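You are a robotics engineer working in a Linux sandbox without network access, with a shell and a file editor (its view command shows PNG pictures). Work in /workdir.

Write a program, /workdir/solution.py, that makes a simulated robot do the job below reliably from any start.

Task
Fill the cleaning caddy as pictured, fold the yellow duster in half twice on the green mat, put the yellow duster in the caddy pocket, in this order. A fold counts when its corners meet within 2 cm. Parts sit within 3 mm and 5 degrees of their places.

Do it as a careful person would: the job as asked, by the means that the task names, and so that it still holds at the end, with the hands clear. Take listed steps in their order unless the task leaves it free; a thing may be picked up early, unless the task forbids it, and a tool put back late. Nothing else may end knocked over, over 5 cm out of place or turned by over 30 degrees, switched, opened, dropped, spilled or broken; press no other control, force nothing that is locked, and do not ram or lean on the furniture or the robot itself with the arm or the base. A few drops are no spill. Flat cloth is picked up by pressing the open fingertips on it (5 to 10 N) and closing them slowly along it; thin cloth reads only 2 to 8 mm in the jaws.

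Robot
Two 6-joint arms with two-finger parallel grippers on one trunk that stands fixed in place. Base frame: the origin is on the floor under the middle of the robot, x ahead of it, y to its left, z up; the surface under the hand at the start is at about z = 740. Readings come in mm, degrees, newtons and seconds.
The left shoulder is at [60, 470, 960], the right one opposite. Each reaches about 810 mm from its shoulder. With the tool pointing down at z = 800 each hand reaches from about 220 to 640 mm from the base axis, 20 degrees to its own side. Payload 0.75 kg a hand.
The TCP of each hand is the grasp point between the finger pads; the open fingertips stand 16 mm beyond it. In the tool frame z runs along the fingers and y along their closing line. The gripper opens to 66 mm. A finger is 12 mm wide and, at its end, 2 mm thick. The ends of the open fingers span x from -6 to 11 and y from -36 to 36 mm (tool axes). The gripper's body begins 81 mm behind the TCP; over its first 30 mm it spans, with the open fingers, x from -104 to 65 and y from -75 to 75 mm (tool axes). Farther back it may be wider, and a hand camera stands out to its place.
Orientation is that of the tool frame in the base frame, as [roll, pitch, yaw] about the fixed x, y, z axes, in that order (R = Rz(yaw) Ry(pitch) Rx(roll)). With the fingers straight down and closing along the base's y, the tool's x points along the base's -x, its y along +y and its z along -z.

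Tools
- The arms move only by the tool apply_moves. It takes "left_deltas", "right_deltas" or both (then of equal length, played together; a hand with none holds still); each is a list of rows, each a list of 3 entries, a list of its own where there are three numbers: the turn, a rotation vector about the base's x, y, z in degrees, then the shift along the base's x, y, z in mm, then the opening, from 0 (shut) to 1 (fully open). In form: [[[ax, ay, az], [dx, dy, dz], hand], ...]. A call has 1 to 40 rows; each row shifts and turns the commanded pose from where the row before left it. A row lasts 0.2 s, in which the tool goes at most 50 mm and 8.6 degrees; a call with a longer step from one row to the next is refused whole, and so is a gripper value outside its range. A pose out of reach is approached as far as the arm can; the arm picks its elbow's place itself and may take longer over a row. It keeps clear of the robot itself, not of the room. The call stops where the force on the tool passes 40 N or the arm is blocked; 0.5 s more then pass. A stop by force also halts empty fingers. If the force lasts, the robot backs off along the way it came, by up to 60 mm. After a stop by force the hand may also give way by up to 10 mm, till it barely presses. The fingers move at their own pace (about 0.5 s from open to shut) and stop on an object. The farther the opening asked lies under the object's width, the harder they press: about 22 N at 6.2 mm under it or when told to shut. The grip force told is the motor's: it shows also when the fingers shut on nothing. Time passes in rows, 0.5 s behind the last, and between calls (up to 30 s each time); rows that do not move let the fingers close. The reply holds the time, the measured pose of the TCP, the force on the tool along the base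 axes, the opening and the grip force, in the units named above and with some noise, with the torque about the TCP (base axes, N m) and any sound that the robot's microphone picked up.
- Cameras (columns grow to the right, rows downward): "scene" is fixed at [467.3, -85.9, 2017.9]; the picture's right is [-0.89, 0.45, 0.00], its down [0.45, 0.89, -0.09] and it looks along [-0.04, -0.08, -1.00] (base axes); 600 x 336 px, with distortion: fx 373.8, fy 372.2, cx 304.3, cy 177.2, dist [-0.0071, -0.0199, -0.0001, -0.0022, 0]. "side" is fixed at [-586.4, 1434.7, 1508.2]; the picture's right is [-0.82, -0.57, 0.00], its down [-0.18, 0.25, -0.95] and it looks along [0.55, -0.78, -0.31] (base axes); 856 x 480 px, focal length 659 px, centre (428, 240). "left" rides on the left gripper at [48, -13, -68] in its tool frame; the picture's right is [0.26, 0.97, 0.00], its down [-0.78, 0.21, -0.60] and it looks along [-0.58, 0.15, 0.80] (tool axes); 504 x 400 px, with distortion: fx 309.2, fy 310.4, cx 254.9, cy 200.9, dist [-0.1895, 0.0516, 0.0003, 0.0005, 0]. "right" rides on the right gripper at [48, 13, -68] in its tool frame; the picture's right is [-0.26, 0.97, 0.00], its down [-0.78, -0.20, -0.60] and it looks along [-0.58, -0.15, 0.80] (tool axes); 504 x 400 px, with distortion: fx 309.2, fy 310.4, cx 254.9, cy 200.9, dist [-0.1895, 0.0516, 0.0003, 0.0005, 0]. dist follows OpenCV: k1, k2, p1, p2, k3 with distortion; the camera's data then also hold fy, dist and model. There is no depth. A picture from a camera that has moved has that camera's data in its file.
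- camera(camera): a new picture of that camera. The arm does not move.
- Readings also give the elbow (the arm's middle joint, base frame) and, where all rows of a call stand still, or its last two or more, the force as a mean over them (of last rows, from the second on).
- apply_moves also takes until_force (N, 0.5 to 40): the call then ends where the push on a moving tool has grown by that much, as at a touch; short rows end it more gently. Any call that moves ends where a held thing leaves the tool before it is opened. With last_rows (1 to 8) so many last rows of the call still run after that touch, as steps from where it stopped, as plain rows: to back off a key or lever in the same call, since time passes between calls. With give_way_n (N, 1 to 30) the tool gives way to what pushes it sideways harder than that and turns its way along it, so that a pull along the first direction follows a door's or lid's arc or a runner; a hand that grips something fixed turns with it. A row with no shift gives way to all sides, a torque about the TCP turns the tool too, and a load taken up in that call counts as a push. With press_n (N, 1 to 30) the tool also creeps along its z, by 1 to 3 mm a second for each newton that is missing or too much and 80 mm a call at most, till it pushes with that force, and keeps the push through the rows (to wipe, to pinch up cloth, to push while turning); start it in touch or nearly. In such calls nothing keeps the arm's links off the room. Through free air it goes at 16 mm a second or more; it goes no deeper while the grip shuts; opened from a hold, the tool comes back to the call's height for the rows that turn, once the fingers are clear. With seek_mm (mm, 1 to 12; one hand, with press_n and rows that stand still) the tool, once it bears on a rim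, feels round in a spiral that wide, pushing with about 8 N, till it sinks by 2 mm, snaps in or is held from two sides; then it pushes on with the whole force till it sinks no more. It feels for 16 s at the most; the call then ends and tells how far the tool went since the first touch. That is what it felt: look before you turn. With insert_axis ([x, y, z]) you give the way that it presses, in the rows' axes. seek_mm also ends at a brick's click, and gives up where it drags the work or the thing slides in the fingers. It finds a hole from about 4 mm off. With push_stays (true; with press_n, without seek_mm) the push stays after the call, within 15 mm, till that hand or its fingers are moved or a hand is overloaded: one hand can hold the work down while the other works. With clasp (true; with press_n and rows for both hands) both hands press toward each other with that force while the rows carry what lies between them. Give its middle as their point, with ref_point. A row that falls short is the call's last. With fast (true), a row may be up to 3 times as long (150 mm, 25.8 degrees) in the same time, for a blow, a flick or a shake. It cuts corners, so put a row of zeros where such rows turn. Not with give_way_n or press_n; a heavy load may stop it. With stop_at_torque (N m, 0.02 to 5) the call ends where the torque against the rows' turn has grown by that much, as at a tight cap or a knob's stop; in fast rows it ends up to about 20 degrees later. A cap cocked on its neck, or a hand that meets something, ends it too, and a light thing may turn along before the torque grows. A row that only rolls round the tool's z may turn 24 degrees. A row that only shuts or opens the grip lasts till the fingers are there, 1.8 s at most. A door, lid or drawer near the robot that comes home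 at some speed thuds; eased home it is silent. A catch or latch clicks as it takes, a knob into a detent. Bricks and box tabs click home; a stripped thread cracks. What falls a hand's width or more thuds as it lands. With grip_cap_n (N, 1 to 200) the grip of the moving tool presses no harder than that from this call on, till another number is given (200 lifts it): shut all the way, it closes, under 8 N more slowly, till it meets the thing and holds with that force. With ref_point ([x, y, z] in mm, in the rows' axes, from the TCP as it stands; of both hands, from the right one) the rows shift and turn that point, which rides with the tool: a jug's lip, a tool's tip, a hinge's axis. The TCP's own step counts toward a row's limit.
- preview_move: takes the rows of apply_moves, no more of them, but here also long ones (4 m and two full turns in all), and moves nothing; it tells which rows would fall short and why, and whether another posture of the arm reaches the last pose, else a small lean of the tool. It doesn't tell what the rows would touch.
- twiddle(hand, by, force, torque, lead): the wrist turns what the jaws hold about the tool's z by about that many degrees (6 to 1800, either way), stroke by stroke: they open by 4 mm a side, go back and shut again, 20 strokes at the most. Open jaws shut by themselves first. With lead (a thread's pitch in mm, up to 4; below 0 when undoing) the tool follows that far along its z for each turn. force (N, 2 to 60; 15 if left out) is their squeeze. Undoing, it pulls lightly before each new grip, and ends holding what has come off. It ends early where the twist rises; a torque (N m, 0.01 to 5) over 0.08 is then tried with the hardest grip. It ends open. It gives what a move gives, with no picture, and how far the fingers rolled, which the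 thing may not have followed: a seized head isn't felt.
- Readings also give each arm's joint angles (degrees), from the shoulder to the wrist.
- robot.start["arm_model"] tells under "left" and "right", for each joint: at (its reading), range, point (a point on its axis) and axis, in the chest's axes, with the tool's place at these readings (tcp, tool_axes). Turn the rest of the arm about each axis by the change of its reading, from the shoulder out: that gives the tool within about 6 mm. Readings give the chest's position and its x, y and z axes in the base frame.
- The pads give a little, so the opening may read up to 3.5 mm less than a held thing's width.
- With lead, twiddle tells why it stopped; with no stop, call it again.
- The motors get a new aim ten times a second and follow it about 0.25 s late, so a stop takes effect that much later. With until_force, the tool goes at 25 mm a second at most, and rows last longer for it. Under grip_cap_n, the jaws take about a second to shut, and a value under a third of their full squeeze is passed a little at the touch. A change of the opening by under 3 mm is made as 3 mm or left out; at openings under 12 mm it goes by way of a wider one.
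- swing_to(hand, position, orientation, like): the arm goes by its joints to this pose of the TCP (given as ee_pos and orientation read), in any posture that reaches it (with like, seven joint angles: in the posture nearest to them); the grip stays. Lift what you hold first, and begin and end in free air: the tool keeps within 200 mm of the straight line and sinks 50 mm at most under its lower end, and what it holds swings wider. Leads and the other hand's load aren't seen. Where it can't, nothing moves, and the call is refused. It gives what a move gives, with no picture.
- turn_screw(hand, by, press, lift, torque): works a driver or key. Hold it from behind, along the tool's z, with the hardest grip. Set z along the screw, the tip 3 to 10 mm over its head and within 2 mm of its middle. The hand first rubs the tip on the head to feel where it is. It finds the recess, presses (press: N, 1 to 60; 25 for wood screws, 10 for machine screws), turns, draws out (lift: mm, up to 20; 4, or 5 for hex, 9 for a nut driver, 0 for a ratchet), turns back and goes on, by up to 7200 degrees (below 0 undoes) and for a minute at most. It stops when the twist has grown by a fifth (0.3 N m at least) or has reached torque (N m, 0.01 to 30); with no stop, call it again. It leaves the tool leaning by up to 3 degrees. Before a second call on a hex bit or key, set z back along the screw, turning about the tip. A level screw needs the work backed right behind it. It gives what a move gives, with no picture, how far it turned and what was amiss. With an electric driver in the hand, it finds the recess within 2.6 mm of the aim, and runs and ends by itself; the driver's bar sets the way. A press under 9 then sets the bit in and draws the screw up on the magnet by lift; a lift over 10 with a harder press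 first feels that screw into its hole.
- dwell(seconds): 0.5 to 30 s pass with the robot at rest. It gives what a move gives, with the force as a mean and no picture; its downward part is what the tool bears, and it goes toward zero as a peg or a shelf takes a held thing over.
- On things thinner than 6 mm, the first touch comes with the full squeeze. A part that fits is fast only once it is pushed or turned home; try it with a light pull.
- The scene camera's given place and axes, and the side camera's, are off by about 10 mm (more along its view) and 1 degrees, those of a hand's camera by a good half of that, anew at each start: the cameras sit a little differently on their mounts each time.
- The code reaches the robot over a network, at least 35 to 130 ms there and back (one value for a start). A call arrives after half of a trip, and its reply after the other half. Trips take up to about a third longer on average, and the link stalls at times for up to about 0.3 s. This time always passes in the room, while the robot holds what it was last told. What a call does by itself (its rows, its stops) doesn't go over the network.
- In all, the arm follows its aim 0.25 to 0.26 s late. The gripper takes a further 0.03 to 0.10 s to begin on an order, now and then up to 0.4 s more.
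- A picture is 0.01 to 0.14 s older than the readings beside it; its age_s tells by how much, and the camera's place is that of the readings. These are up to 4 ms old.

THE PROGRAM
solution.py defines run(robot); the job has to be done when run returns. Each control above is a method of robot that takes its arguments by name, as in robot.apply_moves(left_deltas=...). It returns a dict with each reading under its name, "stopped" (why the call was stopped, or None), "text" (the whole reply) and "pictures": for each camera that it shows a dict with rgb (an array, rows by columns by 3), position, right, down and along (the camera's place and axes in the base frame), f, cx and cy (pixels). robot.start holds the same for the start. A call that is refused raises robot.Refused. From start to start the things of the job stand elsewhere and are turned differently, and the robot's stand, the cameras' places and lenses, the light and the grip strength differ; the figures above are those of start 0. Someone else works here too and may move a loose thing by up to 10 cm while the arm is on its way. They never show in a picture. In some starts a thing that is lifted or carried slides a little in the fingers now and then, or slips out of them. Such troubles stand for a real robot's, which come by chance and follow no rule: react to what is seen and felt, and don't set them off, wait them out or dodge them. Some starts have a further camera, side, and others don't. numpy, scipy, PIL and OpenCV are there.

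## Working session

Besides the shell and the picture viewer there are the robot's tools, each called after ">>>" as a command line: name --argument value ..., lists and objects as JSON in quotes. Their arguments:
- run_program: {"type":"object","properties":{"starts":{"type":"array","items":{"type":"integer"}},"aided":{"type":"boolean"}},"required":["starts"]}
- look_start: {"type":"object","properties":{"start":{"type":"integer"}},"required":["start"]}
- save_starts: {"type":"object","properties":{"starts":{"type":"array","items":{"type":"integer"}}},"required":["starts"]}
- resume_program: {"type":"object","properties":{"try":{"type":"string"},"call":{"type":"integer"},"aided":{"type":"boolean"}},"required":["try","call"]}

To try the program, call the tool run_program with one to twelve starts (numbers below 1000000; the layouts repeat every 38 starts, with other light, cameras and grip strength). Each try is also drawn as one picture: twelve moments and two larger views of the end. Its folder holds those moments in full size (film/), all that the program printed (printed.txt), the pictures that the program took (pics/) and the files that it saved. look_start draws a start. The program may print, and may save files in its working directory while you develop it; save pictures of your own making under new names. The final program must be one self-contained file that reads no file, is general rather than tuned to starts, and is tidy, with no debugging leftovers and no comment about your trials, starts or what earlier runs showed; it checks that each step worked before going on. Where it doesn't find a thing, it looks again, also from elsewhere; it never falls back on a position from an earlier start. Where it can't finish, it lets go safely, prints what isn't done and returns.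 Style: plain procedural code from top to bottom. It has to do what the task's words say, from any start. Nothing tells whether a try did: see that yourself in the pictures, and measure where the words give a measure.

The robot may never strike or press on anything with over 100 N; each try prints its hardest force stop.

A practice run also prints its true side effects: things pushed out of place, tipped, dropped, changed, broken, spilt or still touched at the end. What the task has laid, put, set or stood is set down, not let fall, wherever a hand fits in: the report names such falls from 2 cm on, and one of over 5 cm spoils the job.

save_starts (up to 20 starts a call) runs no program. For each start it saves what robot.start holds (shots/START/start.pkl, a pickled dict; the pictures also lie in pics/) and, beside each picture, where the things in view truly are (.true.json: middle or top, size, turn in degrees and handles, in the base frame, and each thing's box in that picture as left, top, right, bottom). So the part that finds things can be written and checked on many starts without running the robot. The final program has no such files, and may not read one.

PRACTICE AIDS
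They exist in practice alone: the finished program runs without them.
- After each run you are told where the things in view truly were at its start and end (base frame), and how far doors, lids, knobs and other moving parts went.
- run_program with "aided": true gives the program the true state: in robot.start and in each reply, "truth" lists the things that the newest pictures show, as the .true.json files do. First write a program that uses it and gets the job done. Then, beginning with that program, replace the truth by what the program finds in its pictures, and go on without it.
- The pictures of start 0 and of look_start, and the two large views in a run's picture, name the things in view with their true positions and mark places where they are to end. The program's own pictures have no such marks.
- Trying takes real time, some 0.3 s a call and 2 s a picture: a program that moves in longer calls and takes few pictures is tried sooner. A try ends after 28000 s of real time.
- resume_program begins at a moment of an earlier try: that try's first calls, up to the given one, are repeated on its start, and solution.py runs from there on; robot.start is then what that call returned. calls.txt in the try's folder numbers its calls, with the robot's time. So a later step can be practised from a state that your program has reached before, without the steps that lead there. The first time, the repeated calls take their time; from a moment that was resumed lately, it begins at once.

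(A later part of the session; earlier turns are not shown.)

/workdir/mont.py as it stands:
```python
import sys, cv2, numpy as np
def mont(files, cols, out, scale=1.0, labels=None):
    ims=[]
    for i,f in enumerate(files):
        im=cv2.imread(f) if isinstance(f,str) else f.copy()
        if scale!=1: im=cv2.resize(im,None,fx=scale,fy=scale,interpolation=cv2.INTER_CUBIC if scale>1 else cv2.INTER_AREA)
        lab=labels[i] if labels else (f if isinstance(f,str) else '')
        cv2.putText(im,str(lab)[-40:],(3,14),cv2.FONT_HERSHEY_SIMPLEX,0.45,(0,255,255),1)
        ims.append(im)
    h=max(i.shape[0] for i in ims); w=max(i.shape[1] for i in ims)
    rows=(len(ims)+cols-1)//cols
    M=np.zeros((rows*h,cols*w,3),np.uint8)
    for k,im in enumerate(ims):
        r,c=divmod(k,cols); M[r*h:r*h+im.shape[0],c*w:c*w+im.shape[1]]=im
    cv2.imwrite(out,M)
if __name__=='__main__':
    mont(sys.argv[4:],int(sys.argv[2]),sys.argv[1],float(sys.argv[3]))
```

View /workdir/v/a.png

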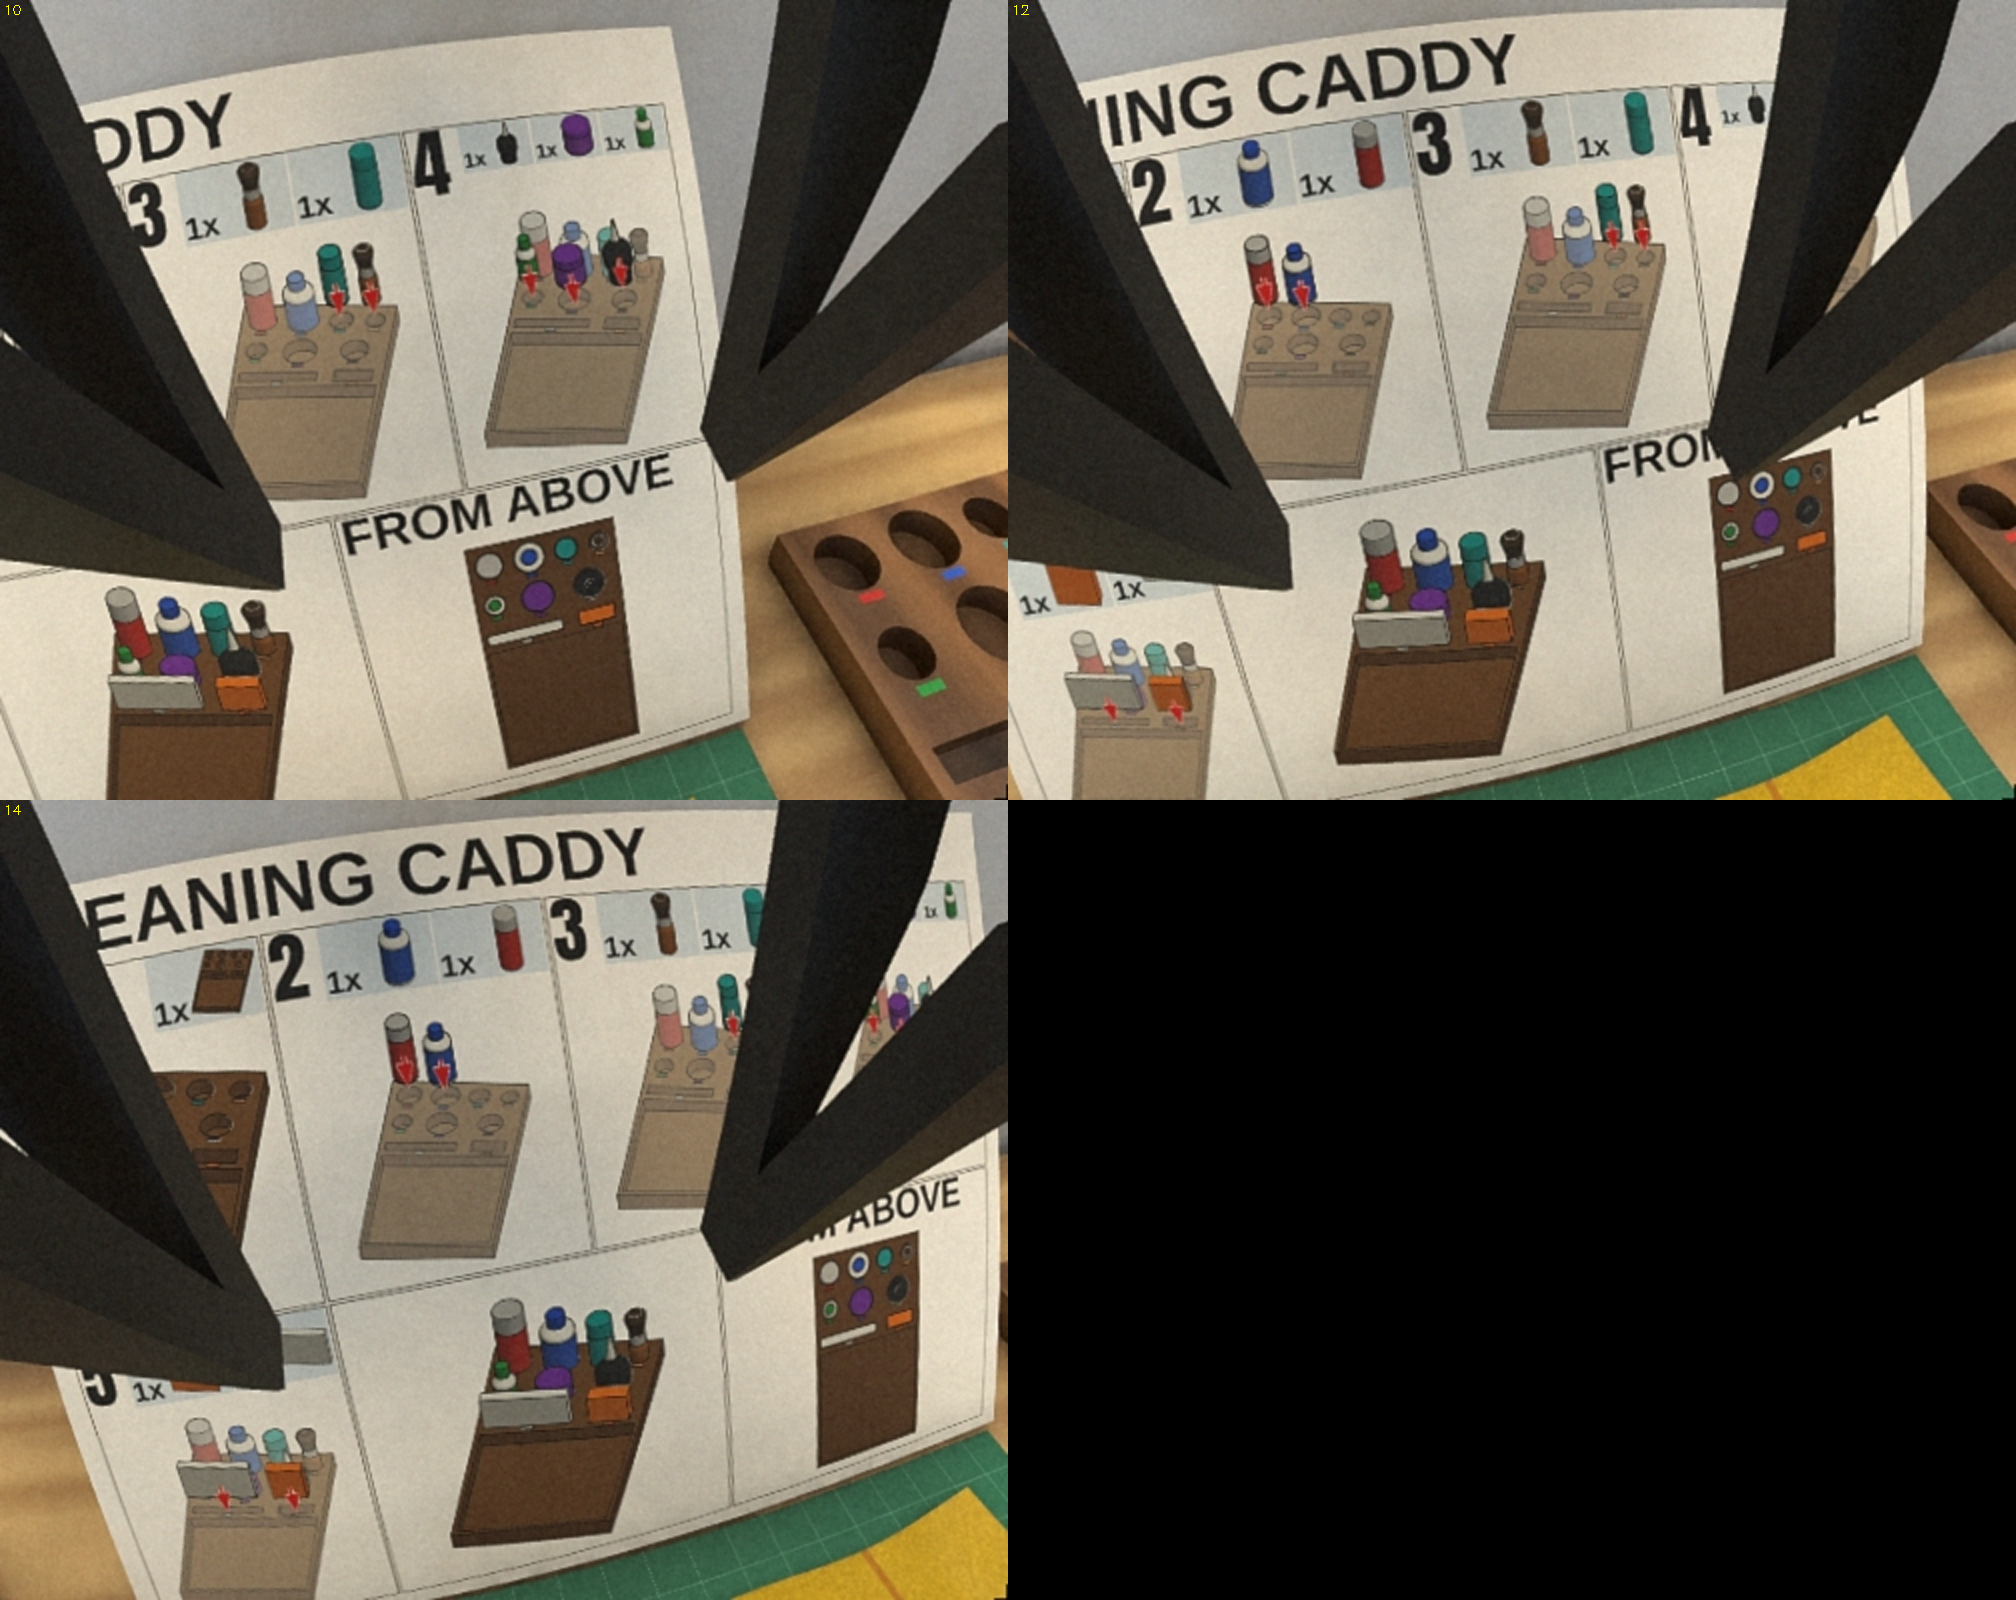

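View /workdir/v/b.png

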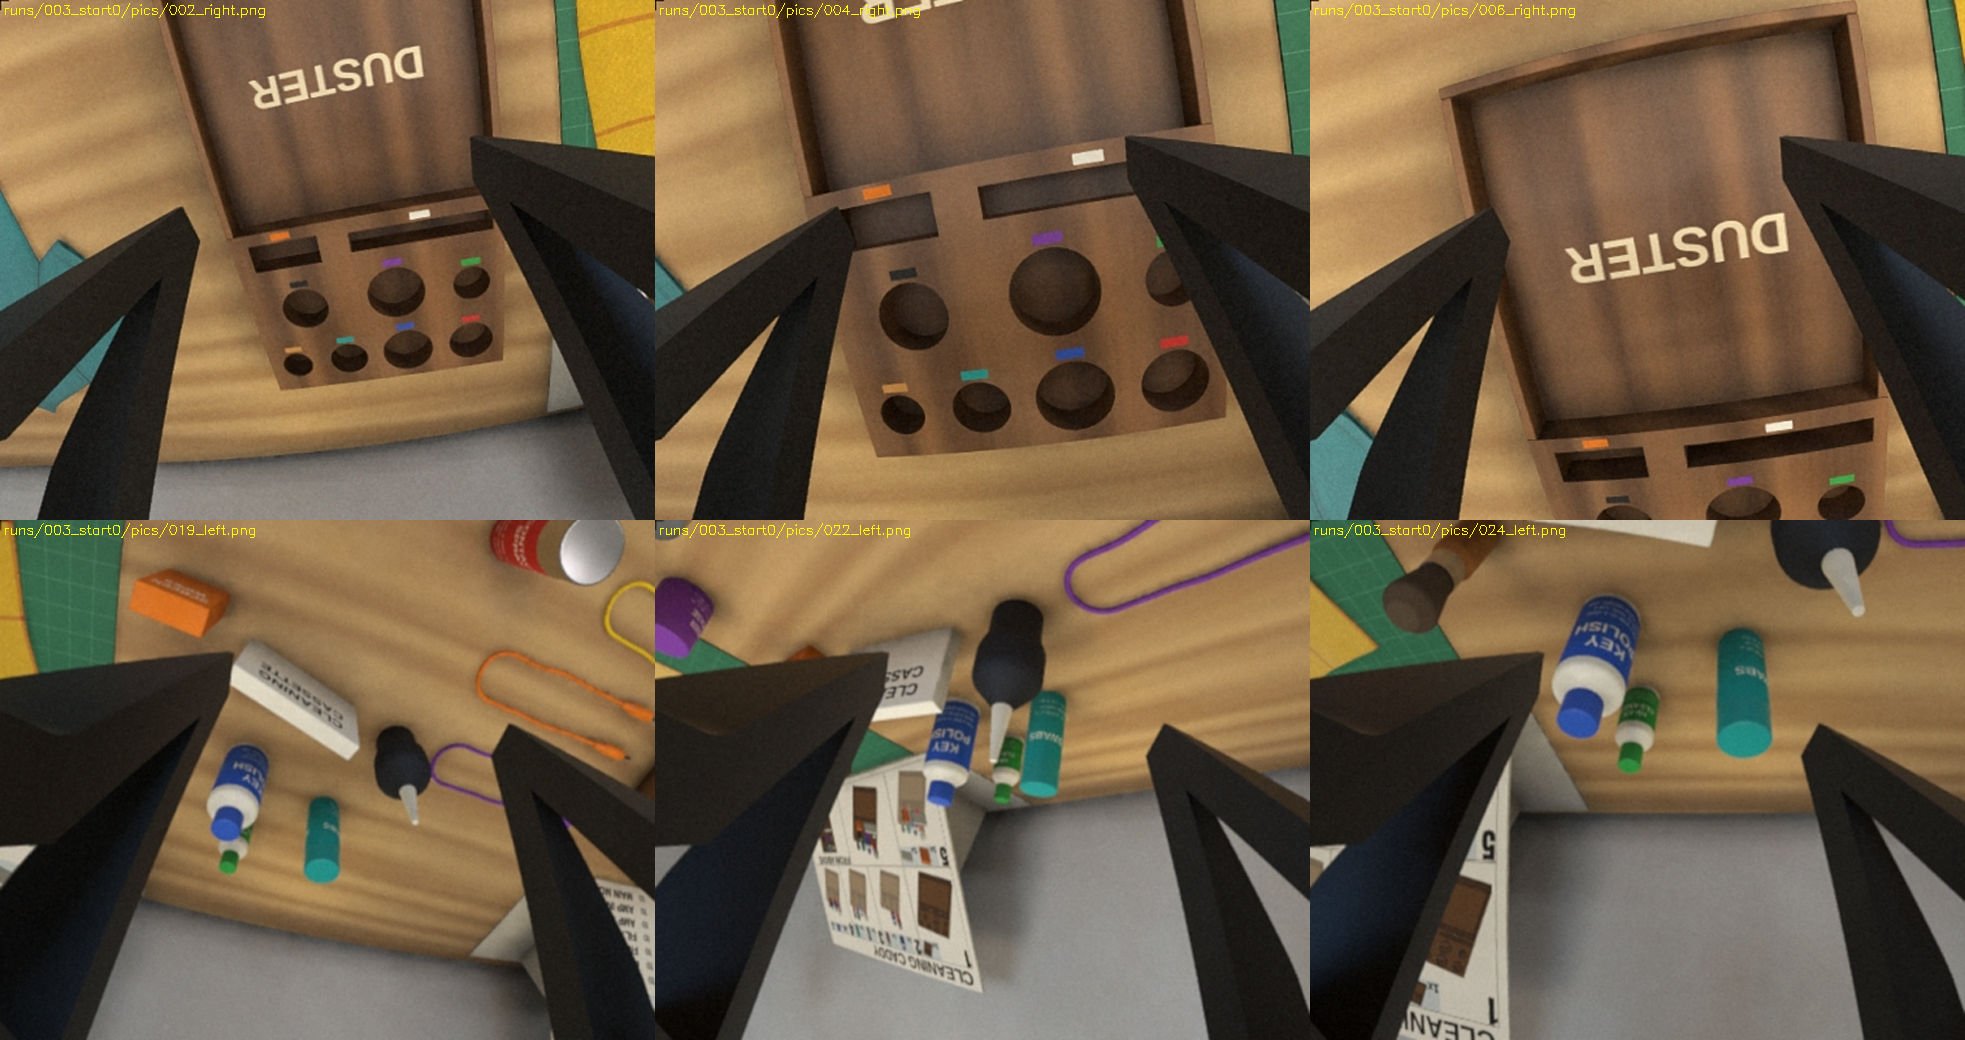

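```bash
cd /workdir
python3 - <<'E'
import json,pickle,numpy as np
from scipy.spatial.transform import Rotation as Rot
np.set_printoptions(precision=3,suppress=True,linewidth=200)
for s in range(0,38,3):
    st=pickle.load(open(f'shots/{s}/start.pkl','rb'))
    for h in ('left','right'):
        p=st['pictures'][h]
        R=Rot.from_euler('xyz',st[h+'_orientation'],degrees=True).as_matrix()
        print(s,h,np.round(R.T@(np.array(p['position'])-st[h+'_ee_pos']),1),R.T@p['along'],R.T@p['right'],p['f'],p['fy'],p['cx'],p['cy'],p['dist'],p['rgb'].shape)
    p=st['pictures']['scene']; print('   scene',p['f'],p['dist'], 'side',st['pictures']['side']['position'], st['chest position'])
E
python3 mont.py v/a.png 6 0.65 shots/{1,2,3,4,5,6,7,8,9,10,11,12}/pics/000_right.png shots/{1,2,3,4,5,6,7,8,9,10,11,12}/pics/000_left.png
```

```text
0 left [ 48.  -12.4 -67. ] [-0.578  0.152  0.802] [0.256 0.967 0.002] 309.2 310.4 254.9 200.9 [-0.19   0.052  0.     0.001  0.   ] (400, 504, 3)
0 right [ 48.2  12.9 -68.5] [-0.577 -0.155  0.802] [-0.256  0.967  0.002] 309.2 310.4 254.9 200.9 [-0.19   0.052  0.     0.001  0.   ] (400, 504, 3)
   scene 373.8 [-0.007 -0.02  -0.    -0.002  0.   ] side [-586.4 1434.7 1508.2] [-0.0, -0.2, 960.0]
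3 left [ 47.8 -13.3 -66.6] [-0.577  0.151  0.803] [0.255 0.967 0.001] 309.2 310.4 254.9 200.9 [-0.19   0.052  0.     0.001  0.   ] (400, 504, 3)
3 right [ 47.8  11.8 -68.9] [-0.575 -0.153  0.803] [-0.257  0.966  0.   ] 309.2 310.4 254.9 200.9 [-0.19   0.052  0.     0.001  0.   ] (400, 504, 3)
   scene 454.6 [-0.007 -0.02  -0.    -0.002  0.   ] side [ 106.4 -994.3 1199.5] [0.0, 0.0, 959.9]
6 left [ 47.5 -12.3 -67.1] [-0.575  0.153  0.804] [ 0.256  0.967 -0.001] 309.2 310.4 254.9 200.9 [-0.19   0.052  0.     0.001  0.   ] (400, 504, 3)
6 right [ 46.8  12.8 -68.6] [-0.575 -0.154  0.803] [-0.256  0.967  0.001] 309.2 310.4 254.9 200.9 [-0.19   0.052  0.     0.001  0.   ] (400, 504, 3)
   scene 454.5 [-0.007 -0.02  -0.    -0.002  0.   ] side [-139.8  987.3 1173.4] [-0.0, -0.0, 960.0]
9 left [ 47.1 -12.9 -66.8] [-0.576  0.151  0.804] [0.257 0.966 0.003] 309.2 310.4 254.9 200.9 [-0.19   0.052  0.     0.001  0.   ] (400, 504, 3)
9 right [ 47.3  12.1 -68.8] [-0.575 -0.155  0.803] [-0.255  0.967  0.004] 309.2 310.4 254.9 200.9 [-0.19   0.052  0.     0.001  0.   ] (400, 504, 3)
   scene 364.4 [-0.007 -0.02  -0.    -0.002  0.   ] side [ -22.3 -907.5 1227.6] [-0.1, -0.1, 960.1]
12 left [ 47.5 -11.8 -66.7] [-0.577  0.152  0.803] [0.256 0.967 0.   ] 309.2 310.4 254.9 200.9 [-0.19   0.052  0.     0.001  0.   ] (400, 504, 3)
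12 right [ 47.3  13.2 -68.8] [-0.576 -0.153  0.803] [-0.256  0.967  0.   ] 309.2 310.4 254.9 200.9 [-0.19   0.052  0.     0.001  0.   ] (400, 504, 3)
   scene 299.2 [-0.007 -0.02  -0.    -0.002  0.   ] side [  95.   812.2 1269.2] [0.0, -0.0, 959.7]
15 left [ 46.8 -12.9 -67. ] [-0.577  0.153  0.802] [ 0.256  0.967 -0.001] 309.2 310.4 254.9 200.9 [-0.19   0.052  0.     0.001  0.   ] (400, 504, 3)
15 right [ 47.3  12.  -68.6] [-0.577 -0.152  0.802] [-0.256  0.967 -0.   ] 309.2 310.4 254.9 200.9 [-0.19   0.052  0.     0.001  0.   ] (400, 504, 3)
   scene 464.4 [-0.007 -0.02  -0.    -0.002  0.   ] side [   21.7 -1349.8  1300.1] [-0.0, -0.1, 960.1]
18 left [ 47.5 -13.1 -67.5] [-0.577  0.151  0.803] [0.256 0.967 0.002] 309.2 310.4 254.9 200.9 [-0.19   0.052  0.     0.001  0.   ] (400, 504, 3)
18 right [ 47.7  12.  -68.4] [-0.577 -0.154  0.802] [-0.257  0.966  0.   ] 309.2 310.4 254.9 200.9 [-0.19   0.052  0.     0.001  0.   ] (400, 504, 3)
   scene 471.0 [-0.007 -0.02  -0.    -0.002  0.   ] side [  80.3 1130.  1114.4] [0.0, -0.0, 959.9]
21 left [ 47.  -13.  -67.3] [-0.578  0.152  0.802] [0.257 0.966 0.002] 309.2 310.4 254.9 200.9 [-0.19   0.052  0.     0.001  0.   ] (400, 504, 3)
21 right [ 47.4  12.2 -68.8] [-0.579 -0.153  0.801] [-0.255  0.967  0.001] 309.2 310.4 254.9 200.9 [-0.19   0.052  0.     0.001  0.   ] (400, 504, 3)
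   scene 471.0 [-0.007 -0.02  -0.    -0.002  0.   ] side [  15.1 -890.9 1161.5] [0.1, -0.0, 960.1]
24 left [ 48.4 -12.2 -67.1] [-0.577  0.152  0.802] [ 0.255  0.967 -0.   ] 309.2 310.4 254.9 200.9 [-0.19   0.052  0.     0.001  0.   ] (400, 504, 3)
24 right [ 47.7  12.8 -68.5] [-0.576 -0.153  0.803] [-0.257  0.966  0.   ] 309.2 310.4 254.9 200.9 [-0.19   0.052  0.     0.001  0.   ] (400, 504, 3)
   scene 378.8 [-0.007 -0.02  -0.    -0.002  0.   ] side [ -43.6 -971.4 1333. ] [-0.0, 0.0, 960.0]
27 left [ 46.8 -12.  -66.7] [-0.576  0.153  0.803] [ 0.255  0.967 -0.002] 309.2 310.4 254.9 200.9 [-0.19   0.052  0.     0.001  0.   ] (400, 504, 3)
27 right [ 47.2  12.6 -69. ] [-0.576 -0.151  0.803] [-0.256  0.967 -0.002] 309.2 310.4 254.9 200.9 [-0.19   0.052  0.     0.001  0.   ] (400, 504, 3)
   scene 350.7 [-0.007 -0.02  -0.    -0.002  0.   ] side [  64.6  819.3 1076.8] [0.1, 0.1, 960.1]
30 left [ 48.1 -12.6 -67. ] [-0.578  0.151  0.802] [0.255 0.967 0.002] 309.2 310.4 254.9 200.9 [-0.19   0.052  0.     0.001  0.   ] (400, 504, 3)
30 right [ 47.9  13.  -68.7] [-0.578 -0.154  0.801] [-0.256  0.967  0.001] 309.2 310.4 254.9 200.9 [-0.19   0.052  0.     0.001  0.   ] (400, 504, 3)
   scene 440.3 [-0.007 -0.02  -0.    -0.002  0.   ] side [ 116.6 -997.3 1127.7] [0.1, -0.1, 960.0]
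33 left [ 47.1 -11.8 -66.8] [-0.577  0.152  0.802] [ 0.255  0.967 -0.   ] 309.2 310.4 254.9 200.9 [-0.19   0.052  0.     0.001  0.   ] (400, 504, 3)
33 right [ 47.1  12.7 -68.9] [-0.577 -0.153  0.802] [-0.257  0.966 -0.   ] 309.2 310.4 254.9 200.9 [-0.19   0.052  0.     0.001  0.   ] (400, 504, 3)
   scene 435.1 [-0.007 -0.02  -0.    -0.002  0.   ] side [  62.4 1018.1 1123.8] [-0.2, -0.1, 960.0]
36 left [ 47.2 -13.  -66.7] [-0.578  0.152  0.802] [0.254 0.967 0.   ] 309.2 310.4 254.9 200.9 [-0.19   0.052  0.     0.001  0.   ] (400, 504, 3)
36 right [ 47.5  11.9 -69.1] [-0.578 -0.154  0.802] [-0.258  0.966  0.   ] 309.2 310.4 254.9 200.9 [-0.19   0.052  0.     0.001  0.   ] (400, 504, 3)
   scene 471.0 [-0.007 -0.02  -0.    -0.002  0.   ] side [  -5.8  748.4 1275.2] [0.0, 0.1, 959.9]
```

View /workdir/v/a.png

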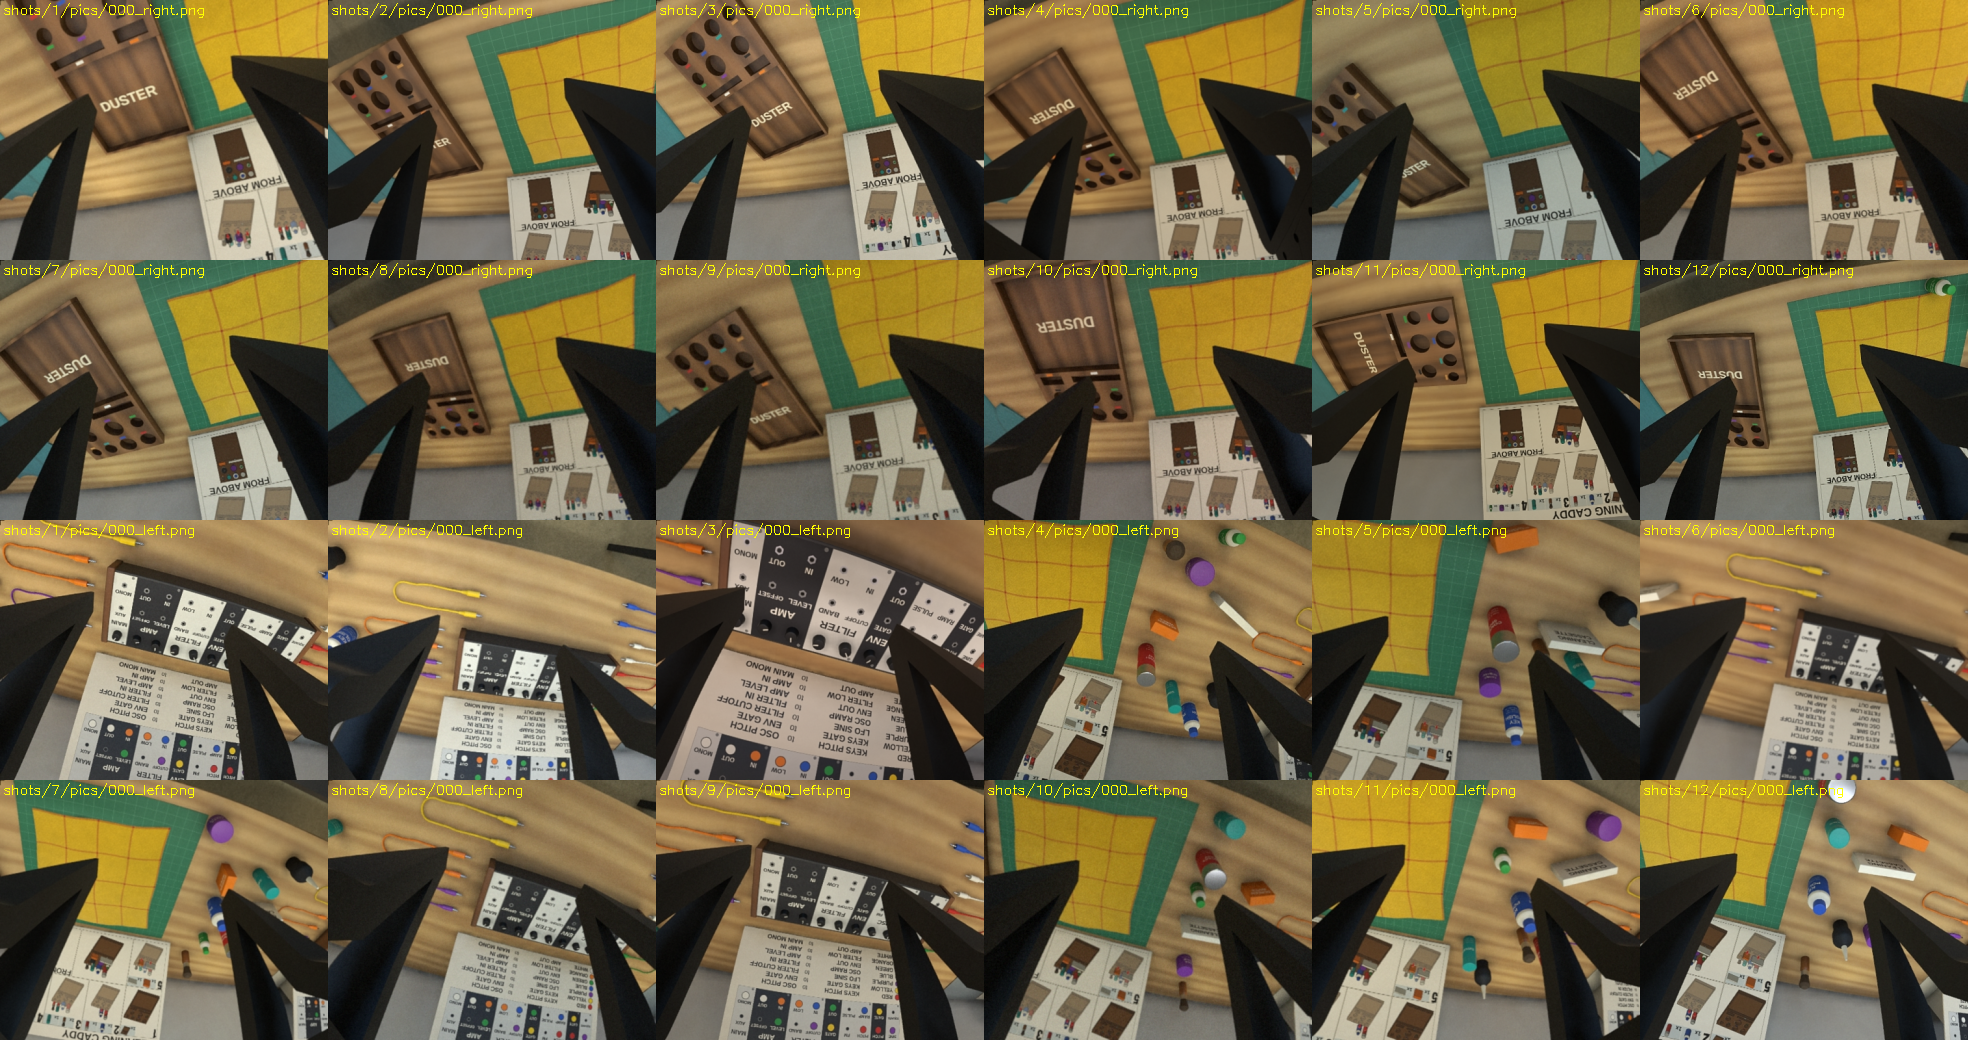

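```bash
cd /workdir; cat > kin.py <<'E'
import numpy as np
from scipy.spatial.transform import Rotation as Rot
def rz(a):
    c,s=np.cos(np.radians(a)),np.sin(np.radians(a)); return np.array([[c,-s,0],[s,c,0],[0,0,1.]])
def ry(a):
    c,s=np.cos(np.radians(a)),np.sin(np.radians(a)); return np.array([[c,0,s],[0,1.,0],[-s,0,c]])
def rx(a):
    c,s=np.cos(np.radians(a)),np.sin(np.radians(a)); return np.array([[1.,0,0],[0,c,-s],[0,s,c]])
SH={'left':np.array([60,470,960.]),'right':np.array([60,-470,960.])}
SG={'left':-1,'right':1}
UP=np.array([59.55,0,300.]); FORE=300.; HAND=199.7
def fk(h,q):
    # q: 6 read joint angles
    s=SG[h]
    R=rz(s*q[0])@ry(q[1]); e=SH[h]+R@UP
    R=R@ry(q[2]); w=e+R[:,2]*FORE
    R=R@rz(s*q[3])@ry(q[4])@rz(s*q[5])
    return w+R[:,2]*HAND,R,e,w
def ik(h,p,R):
    s=SG[h]; w=p-R[:,2]*HAND-SH[h]
    a=np.degrees(np.arctan2(w[1],w[0])); r=np.hypot(w[0],w[1]); d=np.hypot(r,w[2]); U=np.linalg.norm(UP)
    c=(d*d-U*U-FORE**2)/(2*U*FORE)
    if abs(c)>1: return None
    b=np.arccos(c); off=np.degrees(np.arctan2(UP[0],UP[2]))
    q2=np.degrees(np.arctan2(r,w[2])-np.arctan2(FORE*np.sin(b),U+FORE*np.cos(b)))-off
    q3=np.degrees(b)+off
    M=(rz(a)@ry(q2+q3)).T@R
    q5=np.degrees(np.arccos(np.clip(M[2,2],-1,1))); q4=np.degrees(np.arctan2(M[1,2],M[0,2])); q6=np.degrees(np.arctan2(M[2,1],-M[2,0]))
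    return np.array([s*a,q2,q3,s*q4,q5,s*q6])
def tool(az,tilt,spin=0):
    return rz(az)@ry(180-tilt)@rz(spin)
def q6(r,h): return np.array(r[h+'_joint angles'])[[0,1,3,4,5,6]]
E
python3 - <<'E'
from kin import *
import pickle
np.set_printoptions(precision=2,suppress=True,linewidth=200)
for s in range(0,38,8):
    st=pickle.load(open(f'shots/{s}/start.pkl','rb'))
    for h in ('left','right'):
        m=st['arm_model'][h]; q=np.array(m['at'])[[0,1,3,4,5,6]]
        p,R,e,w=fk(h,q)
        print(h,p-[0,0,960]-m['tcp'],e-[0,0,960]-m['point'][3],w-[0,0,960]-m['point'][5],Rot.from_matrix(R@np.array(m['tool_axes'])).as_rotvec(degrees=True), ik(h,p,R)-q, p-st[h+'_ee_pos'])
print(fk('left',[6.4,-0.5,129.0,39.8,38.9,-82.6])[0], Rot.from_matrix(fk('left',[6.4,-0.5,129.0,39.8,38.9,-82.6])[1]).as_euler('xyz',degrees=True))
print(fk('right',[34.0, 39.6, 47.3, -8.3, 81.0, 33.8])[0], Rot.from_matrix(fk('right',[34.0, 39.6, 47.3, -8.3, 81.0, 33.8])[1]).as_euler('xyz',degrees=True))
E
```

```text
left [-0.09  0.04  0.14] [0.   0.04 0.02] [-0.01  0.03  0.05] [-0.    0.04 -0.04] [-0.  0. -0. -0.  0. -0.] [0.01 0.04 0.04]
right [-0.13  0.01  0.05] [-0.04  0.02  0.05] [-0.03  0.03  0.03] [-0.    0.05  0.05] [ 0. -0. -0.  0.  0.  0.] [-0.23  0.01 -0.05]
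left [-0.08  0.04  0.04] [-0.04  0.04 -0.02] [-0.    0.   -0.04] [-0.    0.04 -0.04] [-0.  0.  0. -0.  0. -0.] [-0.08 -0.06 -0.06]
right [-0.12  0.04  0.05] [-0.01  0.   -0.01] [-0.02  0.01  0.03] [0.   0.04 0.04] [ 0.  0. -0.  0.  0.  0.] [-0.12  0.14  0.15]
left [-0.04  0.01  0.04] [-0.02  0.03  0.01] [-0.07  0.04  0.05] [ 0.01  0.04 -0.04] [ 0. -0.  0.  0. -0.  0.] [-0.34 -0.09  0.14]
right [-0.03  0.    0.04] [ 0.01 -0.03 -0.04] [-0.01 -0.04  0.02] [-0.    0.05  0.04] [ 0. -0.  0.  0. -0.  0.] [-0.03 -0.1  -0.16]
left [-0.13 -0.01  0.04] [-0.01  0.03  0.03] [-0.    0.03  0.06] [ 0.    0.04 -0.04] [-0. -0.  0.  0.  0.  0.] [-0.43 -0.11 -0.16]
right [-0.04 -0.04  0.04] [ 0.01 -0.04  0.05] [ 0.05 -0.02  0.01] [0.   0.04 0.05] [-0. -0.  0.  0. -0.  0.] [ 0.06 -0.14  0.04]
left [-0.11 -0.03  0.05] [-0.05  0.03 -0.04] [-0.04 -0.02  0.02] [-0.    0.05 -0.05] [ 0.  0.  0. -0.  0.  0.] [-0.11 -0.03  0.15]
right [-0.12 -0.02  0.09] [0.01 0.04 0.02] [-0.04  0.02  0.06] [0.   0.04 0.05] [ 0.  0.  0.  0. -0.  0.] [-0.32  0.08 -0.01]
[402.21 350.84 901.6 ] [179.21  30.44 119.57]
[ 555.45 -170.16  976.22] [-179.76   14.66 -179.34]
```

```bash
cd /workdir; cat > head.py <<'E'
import pickle, time
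def run(robot):
    last={'r':robot.start}
    cmd={h:[np.array(robot.start[h+'_ee_pos']),Rot.from_euler('xyz',robot.start[h+'_orientation'],degrees=True).as_matrix()] for h in('left','right')}
    op={'left':1.0,'right':1.0}
    log=[]
    def rows(h,p,R,o,v=35):
        p=np.array(p,float)
        d=p-cmd[h][0]; rv=Rot.from_matrix(R@cmd[h][1].T).as_rotvec(degrees=True)
        n=int(max(1,np.ceil(np.linalg.norm(d)/v),np.ceil(np.linalg.norm(rv)/7)))
        return [[list(rv/n),list(d/n),o]]*n
    def go(h,p,R,o=None,v=35,**kw):
        if o is not None: op[h]=o
        r=robot.apply_moves(**{h+'_deltas':rows(h,p,R,op[h],v)},**kw)
        cmd[h]=[np.array(p,float),R]; last['r']=r
        print(h,np.round(p),'err',np.round(r[h+'_ee_pos']-np.array(p),1),r[h+'_joint angles'],r[h+'_wrist_force'],r[h+'_opening'],r['stopped'],'clock',r['clock'])
        return r
    def snap(c,tag=''):
        r=robot.camera(camera=c)
        log.append(dict(cam=c,tag=tag,pic=r['pictures'][c],read={k:v for k,v in last['r'].items() if k not in('pictures','text','arm_model')},cmd={h:list(cmd[h]) for h in cmd},truth=r.get('truth')))
        return r
    T={t['name']:t for t in robot.start.get('truth',[])}
    try:
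        body(robot,go,snap,T,cmd,last,op,rows)
    finally:
        pickle.dump(log,open('log.pkl','wb'))
E
cat > b1.py <<'E'
def body(robot,go,snap,T,cmd,last,op,rows):
    c=T['cleaning caddy']; C=np.array(c['centre']); Rc=rz(c['yaw'])
    H=C+Rc@np.array([0,95,13.])
    rng=np.random.default_rng(1)
    along=np.array([-0.577,-0.153,0.803]); cp=np.array([47.5,12.5,-68.7])
    poses=[]
    while len(poses)<36:
        R=rz(rng.uniform(-20,20))@ry(180-rng.uniform(-25,45))@rx(rng.uniform(-30,30))@rz(rng.uniform(-150,150))
        a=R@along
        if a[2]>-0.6: continue
        d=rng.uniform(190,300)
        p=H+rng.normal(0,10,3)*[1,1,0]-a*d-R@cp
        q=ik('right',p,R)
        if q is None or q[2]<25 or q[1]>66 or abs(q[3])>70 or not 15<q[4]<120 or abs(q[5])>160 or p[2]<850: continue
        if p[0]>560 and p[1]>-470: continue
        poses.append((q[5],p,R))
    poses.sort(key=lambda t:t[0])
    go('right',[400,-450,980],tool(0,0))
    go('right',[400,-450,980],tool(0,0,-80))
    for _,p,R in poses:
        go('right',p,R); snap('right','caddy')
    go('right',[400,-450,980],tool(0,0,80))
    go('right',[400,-450,980],tool(0,0))
    # gripper views
    go('left',[400,400,1000],tool(0,0))
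    go('left',[400,250,1020],tool(-90,55))
    for sp in (0,45,90,135,-45,-90):
        if sp==-45: go('right',[400,-60,960],tool(0,0,45))
        go('right',[400,-60,960],tool(0,0,sp)); snap('left','grip%d'%sp)
    snap('side'); snap('scene')
    for o in (1,.7,.5,.3,0):
        go('right',[400,-60,960],tool(0,0,-90),o); snap('right','open'); 
    snap('left','shut')
E
cat kin.py head.py b1.py > solution.py
```

```text
(no output)
```

>>> run_program --starts '[0]' --aided true

```text
start 0: the program ran to its end; ended at 105 s after 104 calls; force stops 0; side effects: none; picture: runs/004_start0/film.png
truly, at the start (base frame, mm): cleaning caddy middle [496.0, -529.0, 753.0], turned -92.0 degrees; contact spray can middle [306.0, 272.0, 792.0], turned -56.0 degrees; key polish bottle middle [548.0, 134.0, 788.0], turned 142.0 degrees; swab tube middle [579.0, 216.0, 782.0], turned -48.0 degrees; key brush middle [475.0, 73.0, 786.0], turned -59.0 degrees; head cleaner bottle middle [617.0, 140.0, 775.0], turned -5.0 degrees; fader grease pot middle [309.0, 60.0, 763.0], turned -157.0 degrees; dust blower middle [489.0, 254.0, 794.0], turned -165.0 degrees; cleaning cassette box middle [459.0, 160.0, 773.0], turned -109.0 degrees; screen wipes pack middle [415.0, 66.0, 770.0], turned -98.0 degrees; yellow duster middle [414.0, -217.0, 743.0], its own corners [[252.0, -90.0, 743.0], [285.0, -369.0, 744.0], [567.0, -340.0, 743.0], [534.0, -61.0, 743.0]], 100% lying open; green mat top [410.0, -185.0, 742.0], turned -90.0 degrees; caddy pocket top [423.0, -527.0, 746.0], turned -92.0 degrees; modular synth middle [440.0, 705.0, 772.0], turned -90.0 degrees; yellow patch plug middle [337.0, 534.0, 745.0], turned -176.0 degrees; yellow patch plug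 middle [293.0, 534.0, 745.0], turned -177.0 degrees
truly, at the end (base frame, mm): cleaning caddy middle [496.0, -529.0, 753.0], turned -92.0 degrees; contact spray can middle [306.0, 272.0, 792.0], turned -56.0 degrees; key polish bottle middle [548.0, 134.0, 788.0], turned 142.0 degrees; swab tube middle [579.0, 216.0, 782.0], turned -48.0 degrees; key brush middle [475.0, 73.0, 786.0], turned -59.0 degrees; head cleaner bottle middle [617.0, 140.0, 775.0], turned -5.0 degrees; fader grease pot middle [309.0, 60.0, 763.0], turned -157.0 degrees; dust blower middle [489.0, 254.0, 794.0], turned -165.0 degrees; cleaning cassette box middle [459.0, 160.0, 773.0], turned -109.0 degrees; screen wipes pack middle [415.0, 66.0, 770.0], turned -98.0 degrees; yellow duster middle [414.0, -217.0, 743.0], its own corners [[252.0, -90.0, 743.0], [285.0, -369.0, 744.0], [567.0, -340.0, 743.0], [534.0, -61.0, 743.0]], 100% lying open; green mat top [410.0, -185.0, 742.0], turned -90.0 degrees; caddy pocket top [423.0, -527.0, 746.0], turned -92.0 degrees; orange patch lead middle [405.0, 362.0, 742.0]; purple patch lead middle [495.0, 362.0, 742.0]; caddy leaflet middle [688.0, -169.0, 873.0], turned -90.0 degrees
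61.6
right [ 571. -538.  904.] err [  1.1   3.5 -11.9] [-19.4, 23.7, 0.0, 102.0, 58.4, 39.7, 64.5] [6.9, -2.5, -2.2] 66.1 None clock 64.7
right [ 601. -522.  873.] err [-1.   2.6 -3.3] [-13.7, 61.6, 0.0, 29.6, 24.4, 105.2, 73.0] [-12.2, 4.4, -0.5] 66.1 None clock 67.2
right [ 547. -422.  906.] err [ -1.7   1.5 -12.3] [6.2, 19.8, 0.0, 97.6, -1.2, 44.0, 89.2] [8.5, 0.2, -1.3] 66.1 None clock 69.2
right [ 615. -480.  865.] err [-3.9  0.3 -4.5] [-7.2, 46.6, 0.0, 57.3, 17.7, 77.4, 99.4] [-11.3, 1.5, -0.2] 66.1 None clock 71.1
right [ 400 -450  980] err [ 2.9  2.1 -5.7] [3.8, -0.2, 0.0, 106.9, -0.2, 74.0, 84.2] [6.0, 0.1, 1.0] 66.1 None clock 73.4
right [ 400 -450  980] err [ 0.1  2.3 -3.4] [3.7, -0.7, 0.0, 107.1, 0.2, 74.4, 3.9] [0.8, -0.4, -0.6] 66.1 None clock 76.4
left [ 400  400 1000] err [-1.4  0.  -5.6] [11.8, -0.8, 0.0, 103.6, -0.3, 77.8, 11.7] [-2.8, 0.5, -3.3] 66.1 None clock 78.4
left [ 400  250 1020] err [-0.1  4.4 -1.1] [8.7, 2.0, 0.0, 112.5, 60.0, 69.2, -105.4] [-4.2, 0.4, -0.4] 66.1 None clock 82.0
right [400 -60 960] err [-2.9 -1.3 -6.4] [50.5, 38.1, 0.0, 53.0, -0.1, 89.5, 50.2] [-7.2, -7.5, -2.5] 66.1 None clock 85.0
right [400 -60 960] err [ 0.4 -0.5 -3.5] [50.5, 39.3, 0.0, 50.3, -0.6, 91.4, 95.1] [-8.2, -9.7, -2.9] 66.1 None clock 87.1
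right [400 -60 960] err [-0.5  0.7 -3.7] [50.6, 40.0, 0.0, 49.1, -0.5, 92.4, 140.3] [-7.8, -9.1, -2.4] 66.1 None clock 89.2
right [400 -60 960] err [-0.4  0.5 -4.1] [50.5, 40.2, 0.0, 48.9, -0.3, 92.6, 174.9] [-8.7, -9.6, -2.7] 66.1 None clock 91.1
right [400 -60 960] err [ 2.1  0.5 -8.8] [50.4, 40.2, 0.0, 49.8, -0.4, 91.4, 85.5] [5.3, 6.3, 2.7] 66.1 None clock 94.4
right [400 -60 960] err [  1.9   1.  -12.9] [50.2, 40.2, 0.0, 50.6, 0.1, 90.5, -4.4] [7.6, 9.7, 1.4] 66.1 None clock 97.8
right [400 -60 960] err [  0.5   0.6 -13.1] [50.2, 40.1, 0.0, 50.7, 0.4, 90.7, -49.5] [2.8, 3.3, -0.6] 66.1 None clock 99.9
right [400 -60 960] err [  0.5   0.6 -12.9] [50.2, 40.1, 0.0, 50.7, 0.4, 90.7, -49.5] [2.4, 3.2, 0.3] 66.1 None clock 101.0
right [400 -60 960] err [  0.6   0.1 -10.9] [50.2, 40.1, 0.0, 50.3, 0.3, 91.2, -49.9] [1.9, 2.8, -0.2] 46.0 None clock 102.1
right [400 -60 960] err [ -0.2   0.8 -11. ] [50.2, 40.1, 0.0, 50.3, 0.6, 91.2, -50.0] [5.2, 4.6, 0.6] 33.1 None clock 103.0
right [400 -60 960] err [-0.1  0.1 -9.8] [50.1, 40.1, 0.0, 50.2, 0.6, 91.5, -50.0] [-4.4, -6.3, -3.3] 20.1 None clock 104.1
right [400 -60 960] err [ 0.6  1.2 -9.8] [50.1, 40.1, 0.0, 50.2, 0.6, 91.1, -50.0] [6.3, 7.5, 1.7] 0.0 None clock 105.2
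```

```bash
cd /workdir; ls runs/004_start0; python3 - <<'E'
import pickle,cv2
from mont import mont
L=pickle.load(open('runs/004_start0/log.pkl','rb'))
g=[l for l in L if l['tag']!='caddy']
mont([l['pic']['rgb'][...,::-1].copy() for l in g if l['cam'] in('left','right')],4,'v/a.png',1,[l['tag'] for l in g if l['cam'] in('left','right')])
g=[l for l in L if l['tag']=='caddy']
mont([l['pic']['rgb'][...,::-1].copy() for l in g][::2],6,'v/b.png',0.6,list(range(0,36,2)))
E
```

```text
calls.txt
film
film.png
log.pkl
pics
printed.txt
solution.py
```

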